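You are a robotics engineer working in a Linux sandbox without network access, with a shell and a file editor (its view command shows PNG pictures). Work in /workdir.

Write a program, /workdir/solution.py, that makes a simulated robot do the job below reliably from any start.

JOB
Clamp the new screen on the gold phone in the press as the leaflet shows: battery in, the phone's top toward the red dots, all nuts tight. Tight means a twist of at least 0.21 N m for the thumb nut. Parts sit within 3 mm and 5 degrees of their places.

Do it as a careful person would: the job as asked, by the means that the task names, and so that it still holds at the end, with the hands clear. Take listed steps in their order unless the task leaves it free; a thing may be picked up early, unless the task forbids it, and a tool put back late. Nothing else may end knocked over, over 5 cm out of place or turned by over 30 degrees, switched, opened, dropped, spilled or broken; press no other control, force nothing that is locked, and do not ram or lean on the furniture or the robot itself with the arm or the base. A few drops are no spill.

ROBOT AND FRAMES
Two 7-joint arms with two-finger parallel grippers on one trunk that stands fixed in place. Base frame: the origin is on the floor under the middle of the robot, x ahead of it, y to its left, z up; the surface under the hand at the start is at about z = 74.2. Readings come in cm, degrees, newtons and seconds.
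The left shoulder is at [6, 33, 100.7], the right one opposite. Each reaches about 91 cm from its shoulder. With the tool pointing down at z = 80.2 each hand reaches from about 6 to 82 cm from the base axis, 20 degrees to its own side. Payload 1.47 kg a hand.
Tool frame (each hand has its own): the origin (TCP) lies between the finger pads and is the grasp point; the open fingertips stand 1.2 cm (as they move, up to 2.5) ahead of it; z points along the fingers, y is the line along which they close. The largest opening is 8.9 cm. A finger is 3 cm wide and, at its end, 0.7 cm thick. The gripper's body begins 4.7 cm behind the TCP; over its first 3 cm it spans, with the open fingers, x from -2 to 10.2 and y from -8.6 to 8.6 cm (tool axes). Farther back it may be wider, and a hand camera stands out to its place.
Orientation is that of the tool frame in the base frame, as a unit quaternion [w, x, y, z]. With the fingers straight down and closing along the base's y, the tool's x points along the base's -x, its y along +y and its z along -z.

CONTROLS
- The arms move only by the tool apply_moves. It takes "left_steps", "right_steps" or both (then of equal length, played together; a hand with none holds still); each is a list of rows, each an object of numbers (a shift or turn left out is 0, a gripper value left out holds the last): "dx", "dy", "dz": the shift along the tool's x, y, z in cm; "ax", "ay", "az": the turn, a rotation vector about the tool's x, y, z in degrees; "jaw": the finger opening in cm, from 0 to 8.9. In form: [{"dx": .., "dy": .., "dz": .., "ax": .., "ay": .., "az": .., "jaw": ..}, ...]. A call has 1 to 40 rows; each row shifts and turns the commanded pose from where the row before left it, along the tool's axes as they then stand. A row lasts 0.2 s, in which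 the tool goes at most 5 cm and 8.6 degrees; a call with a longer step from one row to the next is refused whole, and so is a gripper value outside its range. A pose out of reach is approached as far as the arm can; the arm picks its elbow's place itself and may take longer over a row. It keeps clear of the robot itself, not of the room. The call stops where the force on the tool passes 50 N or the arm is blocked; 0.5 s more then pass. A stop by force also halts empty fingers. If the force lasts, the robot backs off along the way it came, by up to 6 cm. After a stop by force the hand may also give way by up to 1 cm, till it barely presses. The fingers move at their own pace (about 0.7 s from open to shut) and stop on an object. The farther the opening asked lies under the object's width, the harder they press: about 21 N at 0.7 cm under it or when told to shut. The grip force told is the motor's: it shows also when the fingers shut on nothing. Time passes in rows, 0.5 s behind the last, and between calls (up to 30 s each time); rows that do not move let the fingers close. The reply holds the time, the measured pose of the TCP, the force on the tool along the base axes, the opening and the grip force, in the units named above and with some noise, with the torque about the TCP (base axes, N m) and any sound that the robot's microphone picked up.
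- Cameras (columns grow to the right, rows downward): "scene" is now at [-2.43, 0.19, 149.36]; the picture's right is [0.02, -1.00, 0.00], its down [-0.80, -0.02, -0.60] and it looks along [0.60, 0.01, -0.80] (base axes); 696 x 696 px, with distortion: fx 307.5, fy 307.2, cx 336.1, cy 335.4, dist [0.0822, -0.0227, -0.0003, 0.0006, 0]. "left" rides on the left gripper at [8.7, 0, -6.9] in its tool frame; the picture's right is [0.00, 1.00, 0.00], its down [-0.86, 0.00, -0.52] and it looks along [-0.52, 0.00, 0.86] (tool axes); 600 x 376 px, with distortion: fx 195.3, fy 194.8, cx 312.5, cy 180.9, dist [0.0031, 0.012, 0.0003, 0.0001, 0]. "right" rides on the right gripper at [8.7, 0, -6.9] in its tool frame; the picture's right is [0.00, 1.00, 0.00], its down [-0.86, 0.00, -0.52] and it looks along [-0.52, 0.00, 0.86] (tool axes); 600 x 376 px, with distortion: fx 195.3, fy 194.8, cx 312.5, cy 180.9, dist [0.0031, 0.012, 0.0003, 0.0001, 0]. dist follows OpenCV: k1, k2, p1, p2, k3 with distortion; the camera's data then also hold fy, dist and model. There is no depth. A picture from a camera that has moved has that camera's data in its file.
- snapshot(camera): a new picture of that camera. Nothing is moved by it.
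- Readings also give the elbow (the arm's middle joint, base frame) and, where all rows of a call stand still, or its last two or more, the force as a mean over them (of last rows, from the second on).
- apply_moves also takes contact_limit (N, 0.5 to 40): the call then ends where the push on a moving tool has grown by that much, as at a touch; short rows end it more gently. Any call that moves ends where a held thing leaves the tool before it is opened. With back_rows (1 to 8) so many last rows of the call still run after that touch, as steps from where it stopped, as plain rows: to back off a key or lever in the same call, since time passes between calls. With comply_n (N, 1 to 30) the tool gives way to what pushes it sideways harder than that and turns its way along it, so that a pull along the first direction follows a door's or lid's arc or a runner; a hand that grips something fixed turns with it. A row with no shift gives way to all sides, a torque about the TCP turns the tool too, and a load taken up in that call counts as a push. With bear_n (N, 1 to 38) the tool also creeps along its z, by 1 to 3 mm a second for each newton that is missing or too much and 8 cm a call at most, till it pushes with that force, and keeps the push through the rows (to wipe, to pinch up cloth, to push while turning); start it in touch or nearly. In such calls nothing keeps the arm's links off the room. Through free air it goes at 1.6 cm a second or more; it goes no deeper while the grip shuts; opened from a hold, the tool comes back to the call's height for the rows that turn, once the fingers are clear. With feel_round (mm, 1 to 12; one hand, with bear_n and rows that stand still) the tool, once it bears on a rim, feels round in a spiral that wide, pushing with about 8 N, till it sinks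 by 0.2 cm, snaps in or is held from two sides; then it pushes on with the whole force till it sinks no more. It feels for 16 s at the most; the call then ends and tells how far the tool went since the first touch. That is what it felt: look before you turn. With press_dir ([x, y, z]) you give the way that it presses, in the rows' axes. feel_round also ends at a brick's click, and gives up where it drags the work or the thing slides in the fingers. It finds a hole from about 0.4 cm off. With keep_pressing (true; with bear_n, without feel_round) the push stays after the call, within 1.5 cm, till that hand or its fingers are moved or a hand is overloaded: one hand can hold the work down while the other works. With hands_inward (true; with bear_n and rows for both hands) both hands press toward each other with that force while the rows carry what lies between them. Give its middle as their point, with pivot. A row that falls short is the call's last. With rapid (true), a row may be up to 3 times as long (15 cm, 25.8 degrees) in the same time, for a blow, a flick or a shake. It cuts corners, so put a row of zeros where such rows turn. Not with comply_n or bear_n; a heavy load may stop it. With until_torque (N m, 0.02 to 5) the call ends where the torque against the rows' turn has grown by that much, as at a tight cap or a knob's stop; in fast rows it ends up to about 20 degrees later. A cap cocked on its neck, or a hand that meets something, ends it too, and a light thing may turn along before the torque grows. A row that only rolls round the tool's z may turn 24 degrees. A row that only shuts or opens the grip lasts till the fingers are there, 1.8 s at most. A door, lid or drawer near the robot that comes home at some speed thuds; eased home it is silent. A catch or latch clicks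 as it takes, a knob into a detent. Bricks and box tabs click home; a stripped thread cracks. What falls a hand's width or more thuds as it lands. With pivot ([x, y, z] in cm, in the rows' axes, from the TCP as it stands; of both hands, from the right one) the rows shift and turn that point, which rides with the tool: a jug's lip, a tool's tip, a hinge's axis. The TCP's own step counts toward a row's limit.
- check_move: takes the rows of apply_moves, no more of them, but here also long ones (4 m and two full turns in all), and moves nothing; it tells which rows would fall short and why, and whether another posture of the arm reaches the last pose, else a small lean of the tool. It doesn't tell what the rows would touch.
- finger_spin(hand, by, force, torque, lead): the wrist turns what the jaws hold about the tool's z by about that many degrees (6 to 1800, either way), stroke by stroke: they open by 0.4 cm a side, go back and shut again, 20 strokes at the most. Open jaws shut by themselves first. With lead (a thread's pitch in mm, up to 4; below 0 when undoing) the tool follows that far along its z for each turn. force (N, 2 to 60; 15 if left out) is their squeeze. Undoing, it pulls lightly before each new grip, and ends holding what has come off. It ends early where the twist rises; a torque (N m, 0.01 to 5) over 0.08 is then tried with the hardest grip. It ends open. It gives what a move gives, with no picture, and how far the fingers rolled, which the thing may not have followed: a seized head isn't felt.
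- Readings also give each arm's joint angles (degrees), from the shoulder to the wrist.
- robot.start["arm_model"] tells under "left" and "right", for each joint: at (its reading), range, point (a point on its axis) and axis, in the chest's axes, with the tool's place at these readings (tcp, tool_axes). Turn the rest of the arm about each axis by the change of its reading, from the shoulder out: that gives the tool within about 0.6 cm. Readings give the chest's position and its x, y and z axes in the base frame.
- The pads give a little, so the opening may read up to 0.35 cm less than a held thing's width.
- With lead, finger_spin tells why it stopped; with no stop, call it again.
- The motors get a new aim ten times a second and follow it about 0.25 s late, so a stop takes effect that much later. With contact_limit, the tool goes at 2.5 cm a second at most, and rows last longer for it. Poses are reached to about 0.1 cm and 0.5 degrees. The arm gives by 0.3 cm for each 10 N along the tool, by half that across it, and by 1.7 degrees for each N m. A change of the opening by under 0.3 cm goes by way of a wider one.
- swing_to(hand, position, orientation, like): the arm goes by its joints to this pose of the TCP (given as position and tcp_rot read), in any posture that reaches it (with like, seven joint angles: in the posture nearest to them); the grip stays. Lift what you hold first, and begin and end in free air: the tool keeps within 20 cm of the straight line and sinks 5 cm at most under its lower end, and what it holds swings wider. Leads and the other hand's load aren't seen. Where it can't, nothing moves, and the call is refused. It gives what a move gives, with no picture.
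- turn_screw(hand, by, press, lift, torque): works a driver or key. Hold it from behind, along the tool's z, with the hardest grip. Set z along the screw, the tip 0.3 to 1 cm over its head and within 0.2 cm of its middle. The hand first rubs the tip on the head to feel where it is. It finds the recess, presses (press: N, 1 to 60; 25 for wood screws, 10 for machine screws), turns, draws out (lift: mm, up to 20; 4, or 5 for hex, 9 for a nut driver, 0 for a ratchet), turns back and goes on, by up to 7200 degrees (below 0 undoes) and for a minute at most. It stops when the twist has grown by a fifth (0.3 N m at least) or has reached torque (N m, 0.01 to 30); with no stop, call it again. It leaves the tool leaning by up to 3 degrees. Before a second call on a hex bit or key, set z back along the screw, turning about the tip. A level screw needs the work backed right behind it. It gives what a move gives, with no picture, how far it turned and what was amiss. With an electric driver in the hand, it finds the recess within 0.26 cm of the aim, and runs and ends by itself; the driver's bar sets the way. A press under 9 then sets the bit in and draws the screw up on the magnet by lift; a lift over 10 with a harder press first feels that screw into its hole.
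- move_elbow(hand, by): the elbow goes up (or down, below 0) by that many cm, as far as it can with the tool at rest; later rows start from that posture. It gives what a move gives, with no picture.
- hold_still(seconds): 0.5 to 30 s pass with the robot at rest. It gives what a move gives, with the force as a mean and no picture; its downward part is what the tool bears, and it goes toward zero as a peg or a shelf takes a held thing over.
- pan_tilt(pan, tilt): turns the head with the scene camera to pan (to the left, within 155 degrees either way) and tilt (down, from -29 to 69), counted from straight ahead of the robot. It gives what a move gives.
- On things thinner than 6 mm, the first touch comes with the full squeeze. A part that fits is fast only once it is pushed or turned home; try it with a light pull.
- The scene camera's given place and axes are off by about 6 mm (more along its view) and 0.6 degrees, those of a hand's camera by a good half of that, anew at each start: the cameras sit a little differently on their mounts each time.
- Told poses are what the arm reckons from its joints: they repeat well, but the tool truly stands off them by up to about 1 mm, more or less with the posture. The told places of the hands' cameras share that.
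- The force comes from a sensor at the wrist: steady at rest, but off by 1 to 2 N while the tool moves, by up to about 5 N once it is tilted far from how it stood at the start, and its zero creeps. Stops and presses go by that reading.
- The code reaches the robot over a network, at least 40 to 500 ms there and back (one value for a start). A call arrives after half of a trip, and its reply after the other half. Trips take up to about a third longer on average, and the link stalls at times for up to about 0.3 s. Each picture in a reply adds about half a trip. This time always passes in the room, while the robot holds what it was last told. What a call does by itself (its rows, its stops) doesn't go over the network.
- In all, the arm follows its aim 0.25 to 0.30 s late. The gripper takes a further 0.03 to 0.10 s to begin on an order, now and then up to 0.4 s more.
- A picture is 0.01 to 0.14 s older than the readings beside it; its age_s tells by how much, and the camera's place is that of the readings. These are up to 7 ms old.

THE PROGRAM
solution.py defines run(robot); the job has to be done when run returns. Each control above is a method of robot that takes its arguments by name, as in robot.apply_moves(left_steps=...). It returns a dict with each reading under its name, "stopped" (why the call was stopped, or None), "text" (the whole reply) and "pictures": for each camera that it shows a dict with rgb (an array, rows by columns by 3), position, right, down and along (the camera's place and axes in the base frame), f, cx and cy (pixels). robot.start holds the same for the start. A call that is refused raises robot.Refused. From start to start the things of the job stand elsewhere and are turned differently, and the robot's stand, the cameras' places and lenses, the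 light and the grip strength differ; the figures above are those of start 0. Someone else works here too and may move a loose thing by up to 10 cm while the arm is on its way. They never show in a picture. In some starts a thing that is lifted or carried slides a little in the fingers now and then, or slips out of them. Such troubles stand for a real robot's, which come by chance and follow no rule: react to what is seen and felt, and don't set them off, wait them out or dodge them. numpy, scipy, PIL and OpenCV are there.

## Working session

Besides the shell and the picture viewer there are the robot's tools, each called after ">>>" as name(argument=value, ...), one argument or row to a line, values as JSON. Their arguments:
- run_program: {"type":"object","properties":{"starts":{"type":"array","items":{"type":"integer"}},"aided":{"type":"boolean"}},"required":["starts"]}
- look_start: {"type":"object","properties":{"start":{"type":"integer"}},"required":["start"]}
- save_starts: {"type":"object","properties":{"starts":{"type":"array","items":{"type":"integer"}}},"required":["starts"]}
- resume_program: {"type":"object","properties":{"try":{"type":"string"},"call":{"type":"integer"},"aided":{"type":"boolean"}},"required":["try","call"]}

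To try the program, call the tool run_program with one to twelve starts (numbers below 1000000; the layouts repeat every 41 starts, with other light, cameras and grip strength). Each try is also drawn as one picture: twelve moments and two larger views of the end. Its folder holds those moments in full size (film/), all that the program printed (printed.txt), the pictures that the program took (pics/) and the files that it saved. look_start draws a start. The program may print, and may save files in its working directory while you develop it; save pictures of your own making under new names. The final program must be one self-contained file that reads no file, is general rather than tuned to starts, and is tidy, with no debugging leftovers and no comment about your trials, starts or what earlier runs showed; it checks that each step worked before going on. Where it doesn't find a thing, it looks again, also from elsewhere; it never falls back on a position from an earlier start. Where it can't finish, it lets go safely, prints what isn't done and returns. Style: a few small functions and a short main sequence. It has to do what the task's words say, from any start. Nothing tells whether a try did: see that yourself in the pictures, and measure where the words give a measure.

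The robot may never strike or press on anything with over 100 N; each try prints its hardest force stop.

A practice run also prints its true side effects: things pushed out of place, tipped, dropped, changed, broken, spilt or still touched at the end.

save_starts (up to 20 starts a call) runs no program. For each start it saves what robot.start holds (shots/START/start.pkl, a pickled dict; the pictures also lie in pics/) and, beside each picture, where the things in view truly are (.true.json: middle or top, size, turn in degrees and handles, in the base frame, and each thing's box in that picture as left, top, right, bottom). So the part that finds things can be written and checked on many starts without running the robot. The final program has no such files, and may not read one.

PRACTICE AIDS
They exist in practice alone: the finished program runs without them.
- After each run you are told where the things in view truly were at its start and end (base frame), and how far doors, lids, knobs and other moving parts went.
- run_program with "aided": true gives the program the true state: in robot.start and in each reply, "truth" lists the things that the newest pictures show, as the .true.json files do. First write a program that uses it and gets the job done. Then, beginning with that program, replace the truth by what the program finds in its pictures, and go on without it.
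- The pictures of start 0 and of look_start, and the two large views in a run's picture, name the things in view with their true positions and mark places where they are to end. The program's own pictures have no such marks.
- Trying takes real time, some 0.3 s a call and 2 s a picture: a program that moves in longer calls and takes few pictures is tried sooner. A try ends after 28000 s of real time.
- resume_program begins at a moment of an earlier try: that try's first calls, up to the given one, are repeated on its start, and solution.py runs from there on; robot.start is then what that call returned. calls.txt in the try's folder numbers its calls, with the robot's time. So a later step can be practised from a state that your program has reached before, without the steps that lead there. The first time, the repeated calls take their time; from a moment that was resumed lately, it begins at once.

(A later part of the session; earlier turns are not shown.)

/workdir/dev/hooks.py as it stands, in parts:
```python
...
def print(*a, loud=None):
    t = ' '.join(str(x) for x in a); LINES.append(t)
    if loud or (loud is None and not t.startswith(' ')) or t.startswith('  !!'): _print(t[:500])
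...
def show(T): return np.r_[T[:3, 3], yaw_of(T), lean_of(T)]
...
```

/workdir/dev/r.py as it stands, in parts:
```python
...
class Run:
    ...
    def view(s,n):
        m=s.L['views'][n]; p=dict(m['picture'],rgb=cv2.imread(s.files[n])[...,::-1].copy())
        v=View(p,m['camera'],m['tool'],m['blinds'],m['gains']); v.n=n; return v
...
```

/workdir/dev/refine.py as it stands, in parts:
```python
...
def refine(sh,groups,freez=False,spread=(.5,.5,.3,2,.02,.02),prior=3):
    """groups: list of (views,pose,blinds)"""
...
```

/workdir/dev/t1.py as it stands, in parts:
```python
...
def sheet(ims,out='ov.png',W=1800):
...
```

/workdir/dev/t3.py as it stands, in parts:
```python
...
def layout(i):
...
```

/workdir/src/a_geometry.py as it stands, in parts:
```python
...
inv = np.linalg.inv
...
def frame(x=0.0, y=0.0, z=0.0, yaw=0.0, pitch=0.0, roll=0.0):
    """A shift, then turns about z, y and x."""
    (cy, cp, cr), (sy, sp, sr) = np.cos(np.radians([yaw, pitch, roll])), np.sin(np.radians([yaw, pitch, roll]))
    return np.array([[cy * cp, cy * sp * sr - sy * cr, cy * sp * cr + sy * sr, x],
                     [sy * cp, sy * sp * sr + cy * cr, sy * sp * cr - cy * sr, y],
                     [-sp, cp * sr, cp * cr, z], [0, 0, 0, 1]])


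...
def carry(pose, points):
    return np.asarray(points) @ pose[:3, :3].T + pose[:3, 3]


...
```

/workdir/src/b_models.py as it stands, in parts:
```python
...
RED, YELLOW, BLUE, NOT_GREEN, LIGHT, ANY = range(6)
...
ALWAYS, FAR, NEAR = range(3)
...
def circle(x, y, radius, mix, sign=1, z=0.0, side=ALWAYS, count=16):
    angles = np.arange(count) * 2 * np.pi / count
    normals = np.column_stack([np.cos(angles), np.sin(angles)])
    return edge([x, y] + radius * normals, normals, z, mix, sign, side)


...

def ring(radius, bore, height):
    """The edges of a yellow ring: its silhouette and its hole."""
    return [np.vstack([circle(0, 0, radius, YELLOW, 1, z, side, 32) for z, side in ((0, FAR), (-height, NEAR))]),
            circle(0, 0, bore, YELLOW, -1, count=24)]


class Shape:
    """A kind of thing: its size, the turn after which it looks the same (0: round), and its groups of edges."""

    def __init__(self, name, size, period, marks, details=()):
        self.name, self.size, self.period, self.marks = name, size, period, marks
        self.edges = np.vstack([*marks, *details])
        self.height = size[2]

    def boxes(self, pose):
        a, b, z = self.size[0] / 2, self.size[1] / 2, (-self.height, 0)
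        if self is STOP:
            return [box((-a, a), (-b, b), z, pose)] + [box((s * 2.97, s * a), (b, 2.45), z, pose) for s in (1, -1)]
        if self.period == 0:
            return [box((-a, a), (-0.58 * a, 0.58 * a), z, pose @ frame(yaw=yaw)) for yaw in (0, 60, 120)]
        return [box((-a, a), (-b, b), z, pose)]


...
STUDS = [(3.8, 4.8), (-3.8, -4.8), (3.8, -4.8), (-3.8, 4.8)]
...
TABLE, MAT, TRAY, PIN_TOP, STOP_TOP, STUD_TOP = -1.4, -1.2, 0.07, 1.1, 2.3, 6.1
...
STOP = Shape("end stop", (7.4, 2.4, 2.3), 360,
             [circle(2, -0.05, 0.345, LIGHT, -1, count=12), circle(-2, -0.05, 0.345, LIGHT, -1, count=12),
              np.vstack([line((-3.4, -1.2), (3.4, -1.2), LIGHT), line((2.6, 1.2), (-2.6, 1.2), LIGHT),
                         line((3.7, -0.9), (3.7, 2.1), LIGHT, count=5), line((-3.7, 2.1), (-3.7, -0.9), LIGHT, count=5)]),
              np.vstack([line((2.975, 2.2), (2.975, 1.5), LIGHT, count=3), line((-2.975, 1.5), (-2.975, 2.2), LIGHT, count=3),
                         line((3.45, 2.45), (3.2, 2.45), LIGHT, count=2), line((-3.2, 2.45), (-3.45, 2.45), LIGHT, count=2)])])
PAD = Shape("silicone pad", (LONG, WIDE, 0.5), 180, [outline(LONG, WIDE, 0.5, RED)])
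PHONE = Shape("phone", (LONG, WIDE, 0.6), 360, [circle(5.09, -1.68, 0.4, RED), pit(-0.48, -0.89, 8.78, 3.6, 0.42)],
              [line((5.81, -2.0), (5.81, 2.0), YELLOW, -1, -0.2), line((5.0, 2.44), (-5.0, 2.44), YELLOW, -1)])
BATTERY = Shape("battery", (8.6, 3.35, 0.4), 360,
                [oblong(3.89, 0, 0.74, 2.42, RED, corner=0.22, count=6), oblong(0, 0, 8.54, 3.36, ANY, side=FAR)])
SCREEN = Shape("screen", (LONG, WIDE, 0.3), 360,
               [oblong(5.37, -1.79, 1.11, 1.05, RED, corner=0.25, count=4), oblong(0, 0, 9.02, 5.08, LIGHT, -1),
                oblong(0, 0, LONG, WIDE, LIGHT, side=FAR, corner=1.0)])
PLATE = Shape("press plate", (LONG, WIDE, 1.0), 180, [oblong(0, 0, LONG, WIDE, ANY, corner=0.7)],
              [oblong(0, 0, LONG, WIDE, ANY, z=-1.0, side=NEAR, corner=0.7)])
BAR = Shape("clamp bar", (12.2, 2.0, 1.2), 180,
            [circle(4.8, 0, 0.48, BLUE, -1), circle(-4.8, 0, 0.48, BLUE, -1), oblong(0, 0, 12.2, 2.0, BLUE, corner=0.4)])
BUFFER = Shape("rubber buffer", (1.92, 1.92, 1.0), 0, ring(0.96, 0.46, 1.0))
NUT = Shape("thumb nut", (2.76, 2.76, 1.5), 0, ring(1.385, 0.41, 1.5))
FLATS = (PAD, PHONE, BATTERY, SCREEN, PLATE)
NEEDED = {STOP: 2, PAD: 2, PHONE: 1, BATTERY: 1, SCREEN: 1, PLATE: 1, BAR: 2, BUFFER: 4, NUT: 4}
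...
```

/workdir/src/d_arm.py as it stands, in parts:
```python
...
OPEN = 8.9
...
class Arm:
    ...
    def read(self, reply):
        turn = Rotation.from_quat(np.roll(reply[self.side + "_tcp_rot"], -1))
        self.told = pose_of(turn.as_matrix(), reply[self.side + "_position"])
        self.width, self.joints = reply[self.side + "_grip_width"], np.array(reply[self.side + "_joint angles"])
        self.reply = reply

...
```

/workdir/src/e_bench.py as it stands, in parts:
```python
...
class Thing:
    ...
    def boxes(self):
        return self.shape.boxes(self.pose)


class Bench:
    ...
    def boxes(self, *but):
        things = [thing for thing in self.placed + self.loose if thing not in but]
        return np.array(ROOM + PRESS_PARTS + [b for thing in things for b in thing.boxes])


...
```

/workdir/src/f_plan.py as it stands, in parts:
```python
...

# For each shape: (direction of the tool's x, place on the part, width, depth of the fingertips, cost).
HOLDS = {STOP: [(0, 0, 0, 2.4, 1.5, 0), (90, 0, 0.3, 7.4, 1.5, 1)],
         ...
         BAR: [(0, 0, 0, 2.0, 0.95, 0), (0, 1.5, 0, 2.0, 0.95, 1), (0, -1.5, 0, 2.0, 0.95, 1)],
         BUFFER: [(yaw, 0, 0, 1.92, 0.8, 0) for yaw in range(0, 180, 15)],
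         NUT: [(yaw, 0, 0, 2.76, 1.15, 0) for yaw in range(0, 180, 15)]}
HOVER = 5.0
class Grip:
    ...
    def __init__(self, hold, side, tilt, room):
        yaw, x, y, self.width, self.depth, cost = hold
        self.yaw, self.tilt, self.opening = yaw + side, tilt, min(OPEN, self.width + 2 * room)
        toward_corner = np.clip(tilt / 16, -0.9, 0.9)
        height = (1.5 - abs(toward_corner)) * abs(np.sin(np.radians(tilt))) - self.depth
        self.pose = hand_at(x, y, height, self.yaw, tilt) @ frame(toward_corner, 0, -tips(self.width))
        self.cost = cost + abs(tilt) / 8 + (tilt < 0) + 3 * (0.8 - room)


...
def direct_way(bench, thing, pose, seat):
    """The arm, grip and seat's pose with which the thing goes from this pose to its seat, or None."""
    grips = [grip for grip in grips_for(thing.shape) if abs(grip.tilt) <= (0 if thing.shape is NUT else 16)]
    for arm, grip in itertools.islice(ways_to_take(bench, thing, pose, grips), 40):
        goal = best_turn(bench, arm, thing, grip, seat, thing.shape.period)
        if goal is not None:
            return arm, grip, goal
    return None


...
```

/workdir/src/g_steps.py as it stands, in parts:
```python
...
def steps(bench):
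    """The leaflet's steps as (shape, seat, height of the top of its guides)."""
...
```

View /workdir/runs/014_start0/film.png

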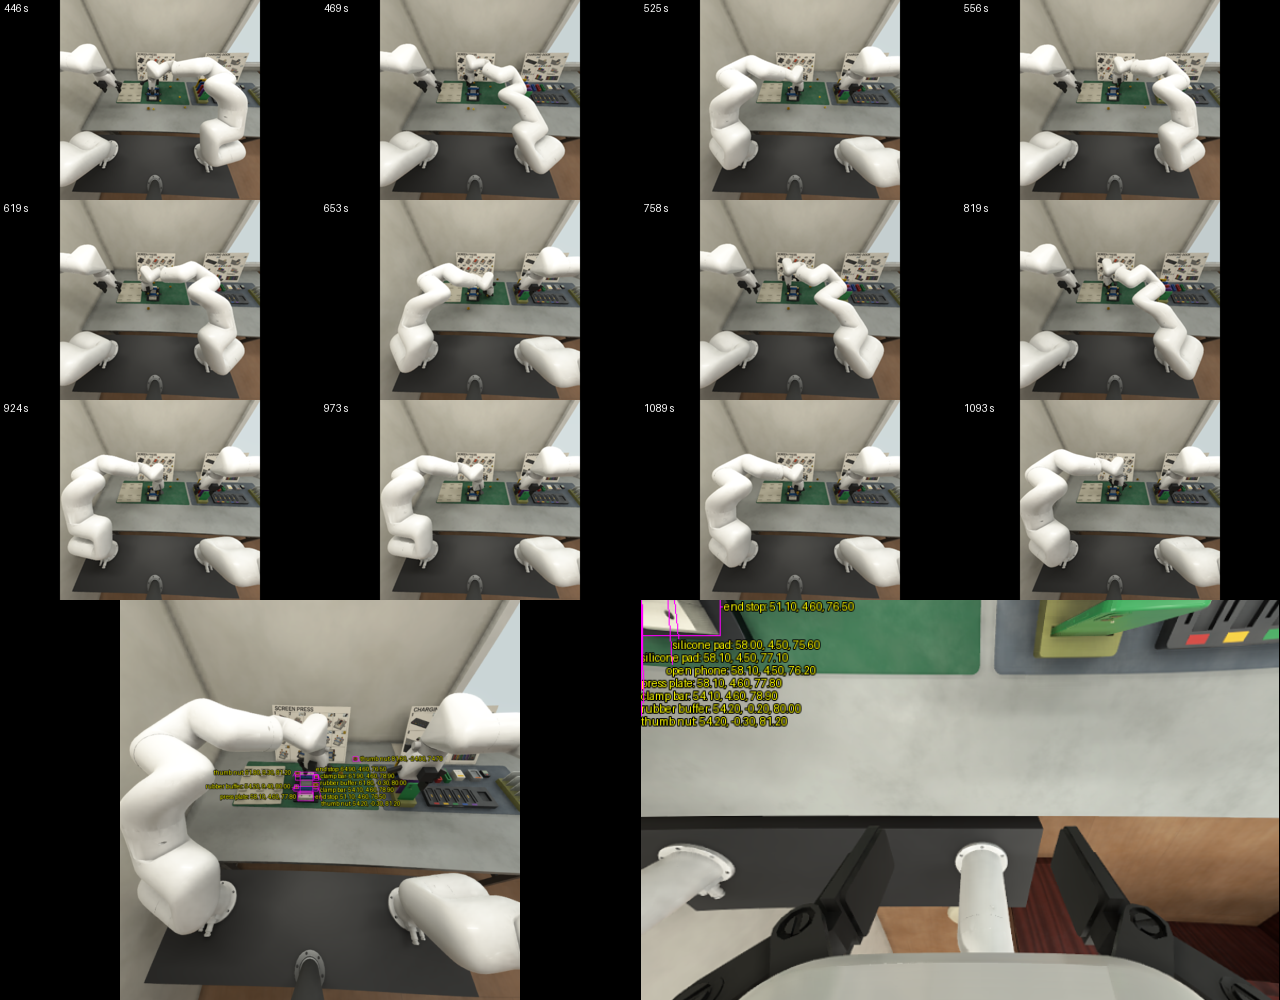

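```bash
cd /workdir && ls pics runs/002_start7 runs/002_start7/pics runs/003_start0/pics runs/004_start0/pics | head -80; python -c "
from PIL import Image
for f in ('a.png','b.png','ov2.png'): print(f, Image.open(f).size)"
```

```text
pics:

runs/002_start7:
pics

runs/002_start7/pics:
000_left.json
000_left.png
000_right.json
000_right.png
000_scene.json
000_scene.png

runs/003_start0/pics:
000_left.json
000_left.png
000_right.json
000_right.png
000_scene.json
000_scene.png
002_left.json
002_left.png

runs/004_start0/pics:
000_left.json
000_left.png
000_right.json
000_right.png
000_scene.json
000_scene.png
002_left.json
002_left.png
004_left.json
004_left.png
007_left.json
007_left.png
009_left.json
009_left.png
011_left.json
011_left.png
014_left.json
014_left.png
016_left.json
016_left.png
018_left.json
018_left.png
021_left.json
021_left.png
023_left.json
023_left.png
025_left.json
025_left.png
a.png (1120, 1050)
b.png (1120, 1050)
ov2.png (1440, 1120)
```

```bash
cd /workdir && python - <<'E'
import cv2,glob,numpy as np
fs=sorted(glob.glob('runs/004_start0/pics/*.png')+glob.glob('runs/005_start0/pics/*.png')+glob.glob('runs/006_start0/pics/*.png'))
fs=[f for f in fs if '/000_' not in f]
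ims=[]
for f in fs[:48]:
    im=cv2.resize(cv2.imread(f),(225,141)); cv2.putText(im,f[5:8]+' '+f.split('/')[-1][:5],(2,12),0,.4,(255,0,255)); ims.append(im)
while len(ims)%8: ims.append(ims[0]*0)
cv2.imwrite('ov.png',np.vstack([np.hstack(ims[i:i+8]) for i in range(0,len(ims),8)]))
E
```

```text
(no output)
```

View /workdir/ov.png

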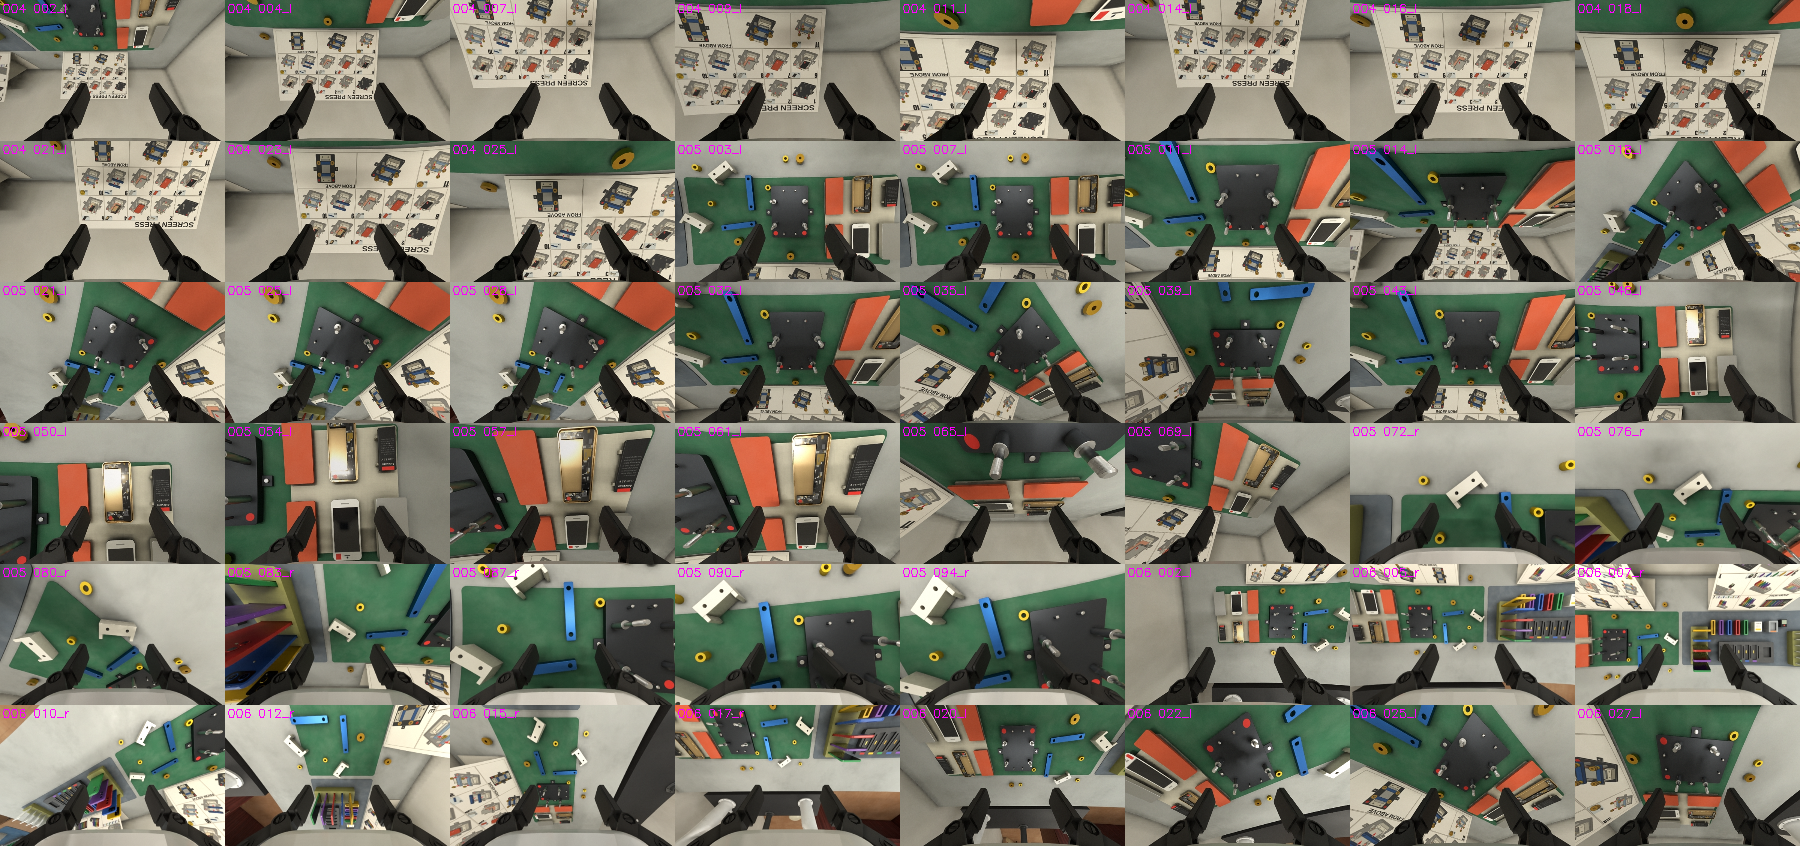

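```bash
cd /workdir && python - <<'E'
import cv2,numpy as np
ims=[cv2.resize(cv2.imread(f'runs/004_start0/pics/{n}_left.png')[::-1,::-1][60:340],None,fx=2.4,fy=2.4,interpolation=cv2.INTER_CUBIC) for n in ('011','025')]
cv2.imwrite('ov.png',np.vstack(ims))
E
```

```text
(no output)
```

View /workdir/ov.png

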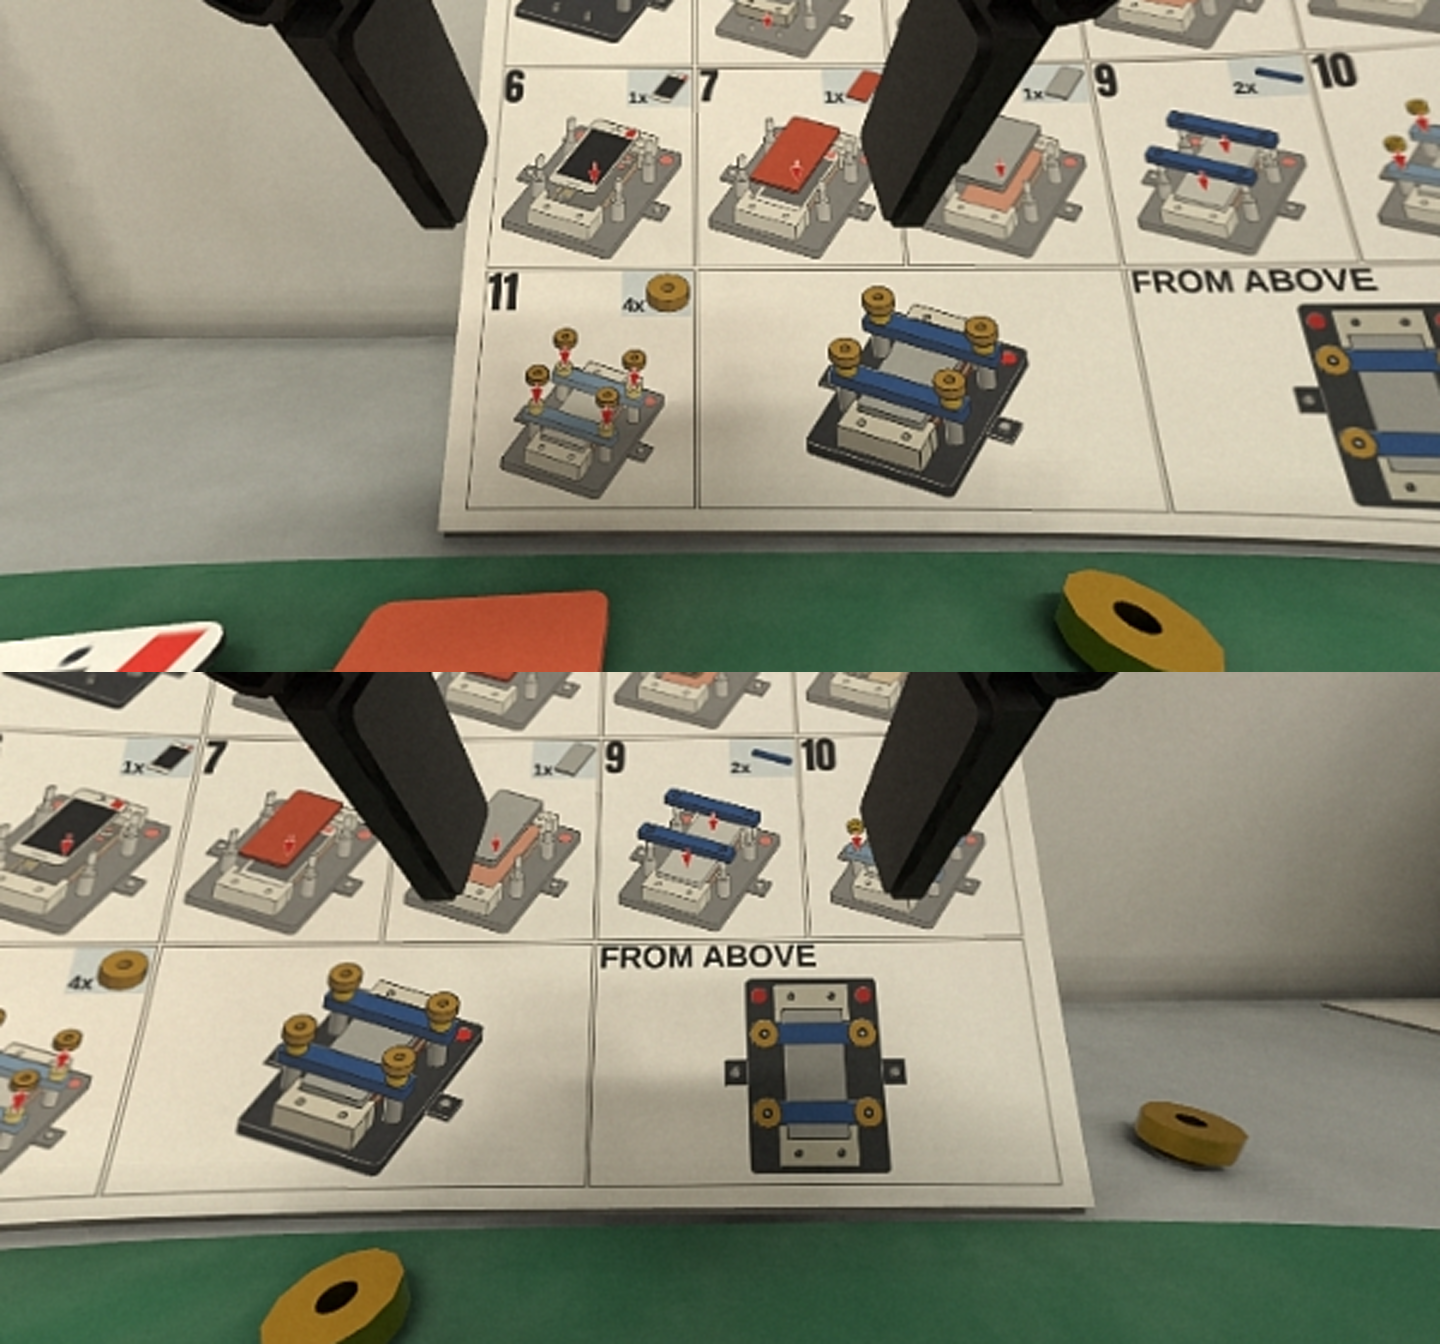

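```bash
cd /workdir && cat dev/t3.py dev/refine.py; ls shots shots/0; python - <<'E'
import json,glob
print(open(glob.glob('/workdir/shots/2/pics/*scene.true.json')[0]).read()[:700])
E
```

```text
exec(open('dev/t1.py').read())
NAMES={'end stop':STOP,'silicone pad':PAD,'open phone':PHONE,'flat battery pack':BATTERY,'new screen':SCREEN,'press plate':PLATE,'clamp bar':BAR,'rubber buffer':BUFFER,'thumb nut':NUT}
def layout(i):
    r=Fake(i); p=r.start['pictures']['scene']
    cam=pose_of(np.column_stack([p[a] for a in ('right','down','along')]),p['position'])
    v=View(p,cam,None,[],white_balance(p['rgb']))
    P=detect(v,PRESS,frame(60,5,75.4),(12,18),20,.3)[0][1]; P=frame(*P[:3,3])
    b=Bench(r)
    for a in b.arms: a.origin=P
    seen=[]
    for cam in ('scene','left','right'):
      for t in json.load(open(f'shots/{i}/pics/000_{cam}.true.json'))['things']:
        if t['name'] not in NAMES or t['centre'] in seen: continue
        seen.append(t['centre'])
        sh=NAMES[t['name']]; T=inv(P)@frame(*t['centre'],t['yaw']+(90 if sh in FLATS else 0))@frame(z=sh.height/2)
        if sh is STOP: T=T@frame(y=-.62)
        b.loose.append(Thing(sh,T))
    return b
if __name__=='__main__':
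  for i in map(int,sys.argv[1:]):
    b=layout(i); out=[]; t0=time.time()
    for shape,seat,g in list(steps())+[(NUT,frame(x,y,7.6),6.1) for x,y in STUDS]:
        c=[t for t in b.loose if t.shape is shape]
        if not c: continue
        th=min(c,key=lambda t:apart(t.pose,seat)); s=shape.name.split()[-1][:3]+':'
        try:
            for k in range(3):
                arm,grip,goal,direct=plan(b,th,seat); s+=f"{arm.side[0]}{grip.tilt}"+('' if grip.opening-grip.width>1 else 'n')+('' if direct else '>')
                A=level(th.pose)@grip.pose
                arm.told_aim=arm.origin@home(arm); route(arm,raised(A,HOVER),hand_boxes(grip.opening),b.boxes())
                arm.told_aim=arm.origin@raised(A,2); held=inv(grip.pose)
                route(arm,raised(goal@grip.pose,g-seat[2,3]+shape.height+.5 if direct else 1.5),hand_boxes(grip.width)+shape.boxes(held),b.boxes(th))
                th.pose=goal
                if direct: break
        except Trouble as e: s+=' !!'+str(e)+str(show(th.pose))
        b.loose.remove(th); th.pose=seat; b.placed.append(th); out.append(s)
    print(i,b.left.origin[:2,3],round(time.time()-t0),' '.join(out),flush=True)
def segments(sh):
    """groups of edge rows: straight ones by normal/offset, circles by run"""
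    e=sh.edges; keys=[]; i=0; G=[]
    while i<len(e):
        j=i+1
        straight = j<len(e) and abs(e[j,3:5]-e[i,3:5]).max()<1e-6
        if straight:
            while j<len(e) and abs(e[j,2:]-e[i,2:]).max()<1e-6 and abs((e[j,:2]-e[i,:2])@e[i,3:5])<1e-6: j+=1
            G.append(('line',i,j))
        else:
            while j<len(e) and abs(e[j,3:5]-[1,0]).max()>1e-6: j+=1
            G.append(('circ',i,j))
        i=j
    return G
def refine(sh,groups,freez=False,spread=(.5,.5,.3,2,.02,.02),prior=3):
    """groups: list of (views,pose,blinds)"""
    G=segments(sh); base=sh.edges.copy(); spread=np.array(spread)
    def build(x):
        e=base.copy(); x=x.reshape(-1,4)
        for (k,i,j),(a,b,c,d) in zip(G,x):
            e[i:j,:2]+=a*e[i:j,3:5]
            if k=='circ': e[i:j,:2]+=(b,c)
            if freez: e[i:j,2]+=d
        return e
    x=np.zeros(len(G)*4+6*len(groups)); n=len(G)*4
    for reach in (4,3,2,2,1.5):
        sh.edges=build(x[:n]); F=[]
        for gi,(views,T,bl) in enumerate(groups):
            for v in views:
                E=Edges(v,sh,T@frame(*x[n+6*gi:n+6*gi+6]*spread),reach,bl)
                idx=[np.argmin(abs(sh.edges[:,:3]-p).sum(1)) for p in E.points]
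                F.append((gi,E,np.array(idx,int)))
        def res(x):
            e=build(x[:n]); out=[]
            for gi,E,idx in F:
                E.points=e[idx,:3]; out.append(soften(E.misses(groups[gi][1]@frame(*x[n+6*gi:n+6*gi+6]*spread)),reach/2))
            return np.concatenate(out+[x[:n]*prior,x[n:]*.6])
        x=least_squares(res,x,max_nfev=8).x
    r=res(x)[:-len(x)]; idx=np.concatenate([i for _,_,i in F])
    print(sh.name,'median',np.median(abs(r)).round(3),len(r))
    for gi,(views,T,bl) in enumerate(groups[:4]): print('   pose',show(T@frame(*x[n+6*gi:n+6*gi+6]*spread)))
    for (k,i,j),(a,b,c,d) in zip(G,x[:n].reshape(-1,4)):
        m=(idx>=i)&(idx<j); e=base[i]
        if not m.any(): continue
        tag=f"mix{int(e[5])} side{int(e[7])} z {e[2]:.2f}{d:+.2f} n={m.sum()} res {np.median(abs(r[m])):.2f}"
        if k=='line': o=e[:2]@e[3:5]; print(f"   line n{e[3:5]} {o:.3f} -> {o+a:.3f}",tag)
        else:
            c0=base[i:j,:2].mean(0); rad=norm(e[:2]-c0); print(f"   circ {c0[0]:.2f},{c0[1]:.2f} r{rad:.3f} -> {c0[0]+b:.3f},{c0[1]+c:.3f} r{rad+a:.3f}",tag)
    sh.edges=base
shots:
0
1
10
11
12
13
14
15
16
17
18
19
2
3
4
5
6
7
8
9

shots/0:
pics
start.pkl
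{"time_s": 0.0, "things": [{"name": "end stop", "centre": [51.8, -17.6, 75.3], "size": [7.4, 3.7, 2.3], "yaw": -40.0, "tilt": 0, "foot_top_z": [74.2, 76.5], "box": [387, 324, 410, 346]}, {"name": "end stop", "centre": [46.3, 3.0, 75.1], "size": [7.4, 3.7, 2.3], "yaw": -126.0, "tilt": 0, "foot_top_z": [74.0, 76.3], "box": [325, 334, 349, 357]}, {"name": "silicone pad", "centre": [53.3, 17.4, 75.7], "size": [5.8, 12.4, 0.5], "yaw": -99.0, "tilt": 0, "foot_top_z": [75.4, 75.9], "box": [282, 309, 309, 341]}, {"name": "silicone pad", "centre": [69.1, 14.9, 75.7], "size": [5.8, 12.4, 0.5], "yaw": -99.0, "tilt": 0, "foot_top_z": [75.5, 76.0], "box": [297, 279, 317, 305]}, {"name": "open phone", "ce
```

```bash
cd /workdir && cat > /tmp/rf.py <<'E'
exec(open('dev/r.py').read().split("if __name__")[0]); exec(open('dev/refine.py').read())
for sh in (BUFFER,NUT):
    G=[]
    for n in (12,13,14):
        R=Run(n)
        for f in R.fits:
            if f['shape']==sh.name and f['who']=='find_again' and len(f['views'])==2 and f['q']>.6:
                T=f['pose']; lv=(TABLE if T[0,3]<-13.5 else MAT)+sh.height
                print(n,f['views'],R.L['views'][f['views'][0]]['side'],show(T),round(lv,2),f['q'])
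                G.append(([R.view(k) for k in f['views']],frame(T[0,3],T[1,3],lv),list(f['blinds'])))
    refine(sh,G,True,spread=(.5,.5,.02,.02,.02,.02))
E
python /tmp/rf.py; python dev/r.py 14 fits 352 440 find_again,in_hand,check_seat 220
```

```text
12 [257, 261] right [-8.85 -7.63 -0.27 -3.18  0.88] -0.2 0.8829787234042553
12 [275, 279] left [-18.51  -1.23  -0.47   3.88   0.68] -0.4 0.9821428571428571
12 [311, 315] right [ -3.57 -27.87  -0.43  -0.01   1.09] -0.2 0.9642857142857143
12 [374, 378] right [-15.71 -31.36  -0.7    1.61   1.51] -0.4 0.9642857142857143
12 [432, 436] right [ -2.38 -11.13  -0.41   0.03   1.12] -0.2 0.9375
13 [257, 261] right [-8.85 -7.68 -0.34 -0.08  1.28] -0.2 0.8817204301075269
13 [282, 286] left [-18.53  -1.24  -0.49   4.02   0.28] -0.4 0.9910714285714286
13 [308, 312] right [ -3.52 -27.86  -0.35   0.22   1.02] -0.2 0.8928571428571429
13 [332, 336] right [-15.66 -31.35  -0.62   4.33   1.29] -0.4 0.9732142857142857
rubber buffer median 0.164 956
   pose [-8.86 -7.6  -0.19 -0.    0.  ]
   pose [-18.51  -1.25  -0.39  -0.     0.  ]
   pose [ -3.45 -27.88  -0.2   -0.     0.  ]
   pose [-15.55 -31.37  -0.42   0.     0.  ]
   circ -0.00,-0.00 r0.960 -> 0.031,0.006 r0.947 mix1 side1 z 0.00-0.04 n=306 res 0.14
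   circ -0.00,-0.00 r0.960 -> 0.029,0.004 r0.912 mix1 side2 z -1.00-0.09 n=218 res 0.19
   circ -0.00,-0.00 r0.460 -> 0.026,0.011 r0.430 mix1 side0 z 0.00-0.04 n=432 res 0.18
14 [356, 360] left [16.22  0.17  0.06  0.81  2.28] 0.3 0.7678571428571429
14 [372, 376] right [ -3.97 -15.12   0.18  -9.69   0.62] 0.3 0.6696428571428571
14 [408, 412] left [-18.31   3.68   0.01  -0.81   0.61] 0.1 0.75
thumb nut median 0.208 320
   pose [16.32  0.11  0.3   0.    0.  ]
   pose [ -3.92 -15.09   0.3    0.     0.  ]
   pose [-18.29   3.68   0.1   -0.     0.  ]
   circ -0.00,0.00 r1.385 -> 0.027,-0.004 r1.377 mix1 side1 z 0.00-0.03 n=108 res 0.15
   circ -0.00,0.00 r1.385 -> -0.013,-0.003 r1.320 mix1 side2 z -1.50+0.29 n=68 res 0.23
   circ -0.00,0.00 r0.410 -> 0.013,0.000 r0.406 mix1 side0 z 0.00-0.04 n=144 res 0.24
```

View /workdir/ov.png

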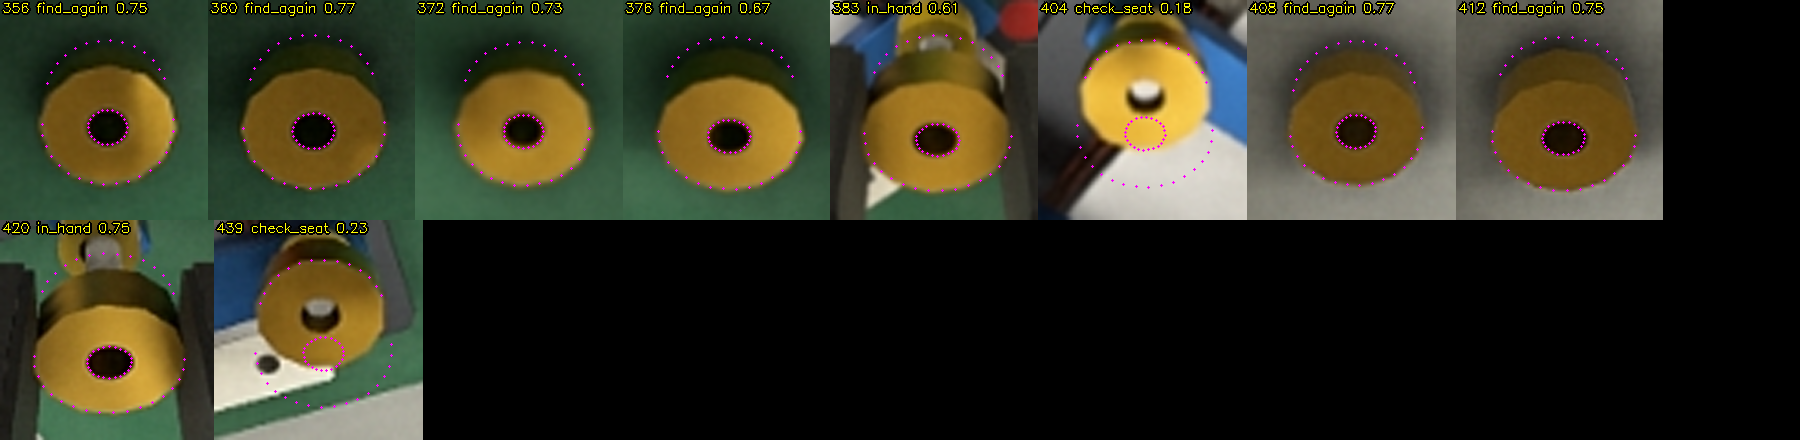

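```bash
cd /workdir && python - <<'E'
s=open('src/b_models.py').read()
a=s.index('def ring('); b=s.index('class Shape')
s=s[:a]+s[b:]
s=s.replace('''    """A kind of thing: its size, the turn after which it looks the same (0: round), and its groups of edges."""

    def __init__(self, name, size, period, marks, details=()):
        self.name, self.size, self.period, self.marks = name, size, period, marks
        self.edges = np.vstack([*marks, *details])
''','''    """A kind of thing: its size, the turn after which it looks the same (0: round), the groups of edges by which
    it is found, and those by which it is measured."""

    def __init__(self, name, size, period, marks, details=(), instead=()):
        self.name, self.size, self.period, self.marks = name, size, period, marks
        self.edges = np.vstack(instead or [*marks, *details])
''')
s=s.replace('''BUFFER = Shape("rubber buffer", (1.92, 1.92, 1.0), 0, ring(0.96, 0.46, 1.0))
NUT = Shape("thumb nut", (2.76, 2.76, 1.5), 0, ring(1.385, 0.41, 1.5))
''','''BUFFER = Shape("rubber buffer", (1.9, 1.9, 1.0), 0,
               [circle(0, 0, 0.945, YELLOW, side=FAR, count=32), circle(0, 0, 0.435, YELLOW, -1, count=24)],
               [circle(0, 0, 0.925, YELLOW, z=-1.0, side=NEAR, count=32)])
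NUT = Shape("thumb nut", (2.76, 2.76, 1.5), 0,
            [circle(0, 0, 1.375, YELLOW, count=32), circle(0, 0, 0.405, YELLOW, -1, count=24)],
            instead=[circle(0, 0, 1.375, ANY, count=36), circle(0, 0, 0.405, LIGHT, -1, count=20)])
''')
open('src/b_models.py','w').write(s)
s=open('src/f_plan.py').read()
s=s.replace('''         BUFFER: [(yaw, 0, 0, 1.92, 0.8, 0) for yaw in range(0, 180, 15)],
         NUT: [(yaw, 0, 0, 2.76, 1.15, 0) for yaw in range(0, 180, 15)]}''','''         BUFFER: ring_holds(1.9, 0.8), NUT: ring_holds(2.76, 1.15)}''')
s=s.replace('''# For each shape: (direction''','''def ring_holds(width, depth):
    return [(yaw, *carry(frame(yaw=yaw), (aside, 0, 0))[:2], width, depth, 2 * abs(aside))
            for yaw in range(0, 180, 15) for aside in (0, 0.9, -0.9)]


# For each shape: (direction''')
s=s.replace('''        self.yaw, self.tilt, self.opening = yaw + side, tilt, min(OPEN, self.width + 2 * room)
''','''        self.yaw, self.tilt, self.opening = yaw + side, tilt, min(OPEN, self.width + 2 * room)
        self.centred = not (x or y or tilt)
''')
s=s.replace('''if abs(grip.tilt) <= (0 if thing.shape is NUT else 16)]''','''if grip.centred or thing.shape is not NUT and abs(grip.tilt) <= 16]''')
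open('src/f_plan.py','w').write(s)
s=open('dev/t3.py').read()
s=s.replace("list(steps())+[(NUT,frame(x,y,7.6),6.1) for x,y in STUDS]","STEPS")
s=s.replace("if __name__","STEPS=[(STOP,frame(7.45*k,0,STOP_TOP,90*k),PIN_TOP) for k in (1,-1)]+[(sh,frame(z=z),STOP_TOP) for sh,z in ((PAD,.5),(PHONE,1.1),(BATTERY,1.),(SCREEN,1.4),(PAD,1.9),(PLATE,2.9))]+[(BAR,frame(3.8*k,0,4.1,90),STUD_TOP) for k in (1,-1)]+[(sh,frame(x,y,z),STUD_TOP) for sh,z in ((BUFFER,5.1),(NUT,6.55)) for x,y in STUDS]\nif __name__")
s=s.replace("+('' if direct else '>')","+('' if grip.centred or grip.tilt else 'o')+('' if direct else '>')")
open('dev/t3.py','w').write(s)
E
(python dev/t3.py 0 1 2 3 4 5 6 7 8 9 > /tmp/a.txt 2>&1 &  python dev/t3.py 10 11 12 13 14 15 16 17 18 19 > /tmp/b.txt 2>&1; wait); cat /tmp/a.txt /tmp/b.txt
```

```text
0 [57.6  5. ] 3 sto:r0 sto:r0 pad:l0 pho:l0 bat:l0 scr:l0 pad:l0 pla:l0 bar:r0 bar:r0 buf:l8 buf:l0 buf:r0 buf:r0 nut:l8>r0 nut:r16>r0
1 [58.5 -0.4] 2 sto:r0 sto:r0 pad:l0 pho:l0 bat:l0 scr:l0 pad:l0 pla:l0 bar:r0 bar:r0 buf:l0 buf:r0 buf:r0 buf:r-10 nut:r8>r0 nut:l0
2 [62.1  0.5] 8 sto:l0 !!no free way for the left hand[ -16.3     2.86    0.85 -126.      0.  ] sto:r0 pad:l0 pho:l0 bat:l0 scr:l0 pad:l0 pla:l0 bar: !!no grip reaches the clamp bar[ 12.7 -10.   -0.  -80.    0. ] bar:r0 buf:r8 buf:r0 buf:r0 buf:r0 nut:r0>l0 nut:r0
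3 [60.3 -4.6] 2 sto:r0 sto:r0 pad:l0 pho:l0 bat:l0 scr:l0 pad:l0 pla:l0 bar:r0 bar:r0o !!no free way for the right hand[ 17.3 -41.9  -0.   -6.    0. ] buf:r0 buf:r0 buf:r0 buf:r16 nut:r0 nut:r0o>r0
4 [59.1  5.3] 3 sto:l0 sto:r0 pad:l0 pho:l0 bat:l0 scr:l0 pad:l0 pla:l0 bar:r0 bar:l0 buf:r8 buf:r0 buf:r0 buf:r0 nut:r8>l0 nut:r0
5 [62.7 -0.1] 4 sto:r8 sto:r0 pad:l0 pho:l0 bat:l0 scr:l0 pad:l0 pla:l0 bar:r0 bar:r0 buf:l0 buf:r16 buf:r16 buf:r0 nut:l0 nut:r0
6 [59.4 15.8] 5 sto:l0 sto:r8n pad:l0 pho:l0 bat:l0 scr:l0 pad:l0 pla:l0 bar:l0 bar:r0 buf:l0 buf:r0 buf:l0 buf:l0 nut:l0 nut:r0
7 [58.8 -0.4] 2 sto:r0 sto:r0 pad:l0 pho:l0 bat:l0 scr:l0 pad:l0 pla:l0 bar:r0 bar:r0 buf:r0 buf:l0 buf:r0 buf:r0 nut:r0 nut:r0
8 [63.   4.7] 7 sto:l0 sto:r0 pad:l0 pho:l0 bat:l0 scr:l0 pad:l0 pla:l0 bar:l0 bar:r8 buf:l0 buf:r0 buf:r0 buf:r0 nut:r0>l0 nut:r16>r0
9 [58.8  3.2] 2 sto:r0 sto:r32>r0 pad:l0 pho:l0 bat:l0 scr:l0 pad:l0 pla:l0 bar:r8n bar:r0 buf:l0 buf:l0 buf:r8 buf:r0 nut:r0 nut:r0
10 [60.  10.1] 10 sto:l0 sto:r0 pad:l0 pho:l0 bat:l0 scr:l0 pad:l0 pla:l0 bar:l0 bar:l0 buf:l0 buf:r0 buf:r0 buf:r0 nut:r0>l0 nut:r0
11 [58.8  2.9] 2 sto:r0o sto:r0 pad:l0 pho:l0 bat:l0 scr:l0 pad:l0 pla:l0 bar:r0 bar:r24>r0 buf:r0 buf:r0 buf:r0 buf:r0 nut:r0 nut:r0
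12 [57.6  9.2] 3 sto:l0 sto:r0 pad:l0 pho:l0 bat:l0 scr:l0 pad:l0 pla:l0 bar:r0 bar:r8 buf:l0 buf:l0 buf:r0 buf:r32n>r0 nut:l0 nut:r0
13 [57.6 -0.1] 2 sto:l0 sto:r0 pad:l0 pho:l0 bat:l0 scr:l0 pad:l0 pla:l0 bar:r0 bar:r16 buf:r8 buf:r0 buf:r0 buf:r0 nut:r0 nut:r0
14 [57.3  4.7] 3 sto:l0 sto:r0 pad:l0 pho:l0 bat:l0 scr:l0 pad:l0 pla:l0 bar:l0 bar:r0 buf:l0o buf:r16 buf:r0 buf:r0 nut:r0 nut:r8>r0
15 [61.5  9.8] 5 sto:l0 sto:r16n pad:l0 pho:l0 bat:l0 scr:l0 pad:l0 pla:l0 bar:l0 bar:r0 buf:l8 buf:r0 buf:l0 buf:r0 nut:r16>l0 nut:r0
16 [62.7  4.7] 5 sto:l0 sto:l0 pad:l0 pho:l0 bat:l0 scr:l0 pad:l0 pla:l0 bar:l0 bar:r0 buf:l8 buf:r0 buf:r0 buf:r8 nut:r8>l0 nut:r0
17 [59.1  5.3] 4 sto:l0 sto:r0 pad:l0 pho:l0 bat:l0 scr:l0 pad:l0 pla:l0 bar:r0 bar:r8 buf:l0 buf:r0 buf:r0 buf:r8 nut:r8>l0 nut:r0
18 [58.5  5.3] 2 sto:l0 sto:r0 pad:l0 pho:l0 bat:l0 scr:l0 pad:l0 pla:l0 bar:r0 bar:r0 buf:r8 buf:r0 buf:l0o buf:r0 nut:l0 nut:r0o>r0
19 [58.2  3.2] 2 sto:r0 sto:r0 pad:l0 pho:l0 bat:l0 scr:l0 pad:l0 pla:l0 bar:r0 bar:r0 buf:r0 buf:r0 buf: !!no grip reaches the rubber buffer[ 28.4 -25.   -0.4 163.    0. ] buf:r0 nut:r0o>r0 nut:r0
```

```bash
cd /workdir && cat > dev/top.py <<'E'
exec(open('dev/t3.py').read().split("if __name__")[0])
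def top(b,extra=(),s=7):
    im=np.full((560,850,3),255,np.uint8)
    def px(p): return np.c_[330-p[:,1]*s,300-p[:,0]*s].astype(np.int32)
    for B,col in [(x,(0,0,0)) for x in b.boxes()]+[(x,(0,0,255)) for x in extra]:
        c=np.array(list(itertools.product((-1,1),repeat=3)))*B[3,:3]
        cv2.polylines(im,[cv2.convexHull(px(c@B[:3,:3].T+B[:3,3]))],True,col,1)
    for a in b.arms: cv2.circle(im,tuple(px(carry(inv(a.origin),a.points[:1]))[0].tolist()),int(72.5*s),(255,0,0),1)
    return im
if __name__=='__main__':
    ims=[]
    for i in map(int,sys.argv[1:]):
        ims.append(top(layout(i))); im=cv2.imread(f'shots/{i}/pics/000_scene.png')[170:420,170:550]; ims.append(cv2.resize(im,(850,560),interpolation=cv2.INTER_CUBIC))
    sheet(ims,W=1700)
E
python dev/top.py 2 3 19
```

```text
(no output)
```

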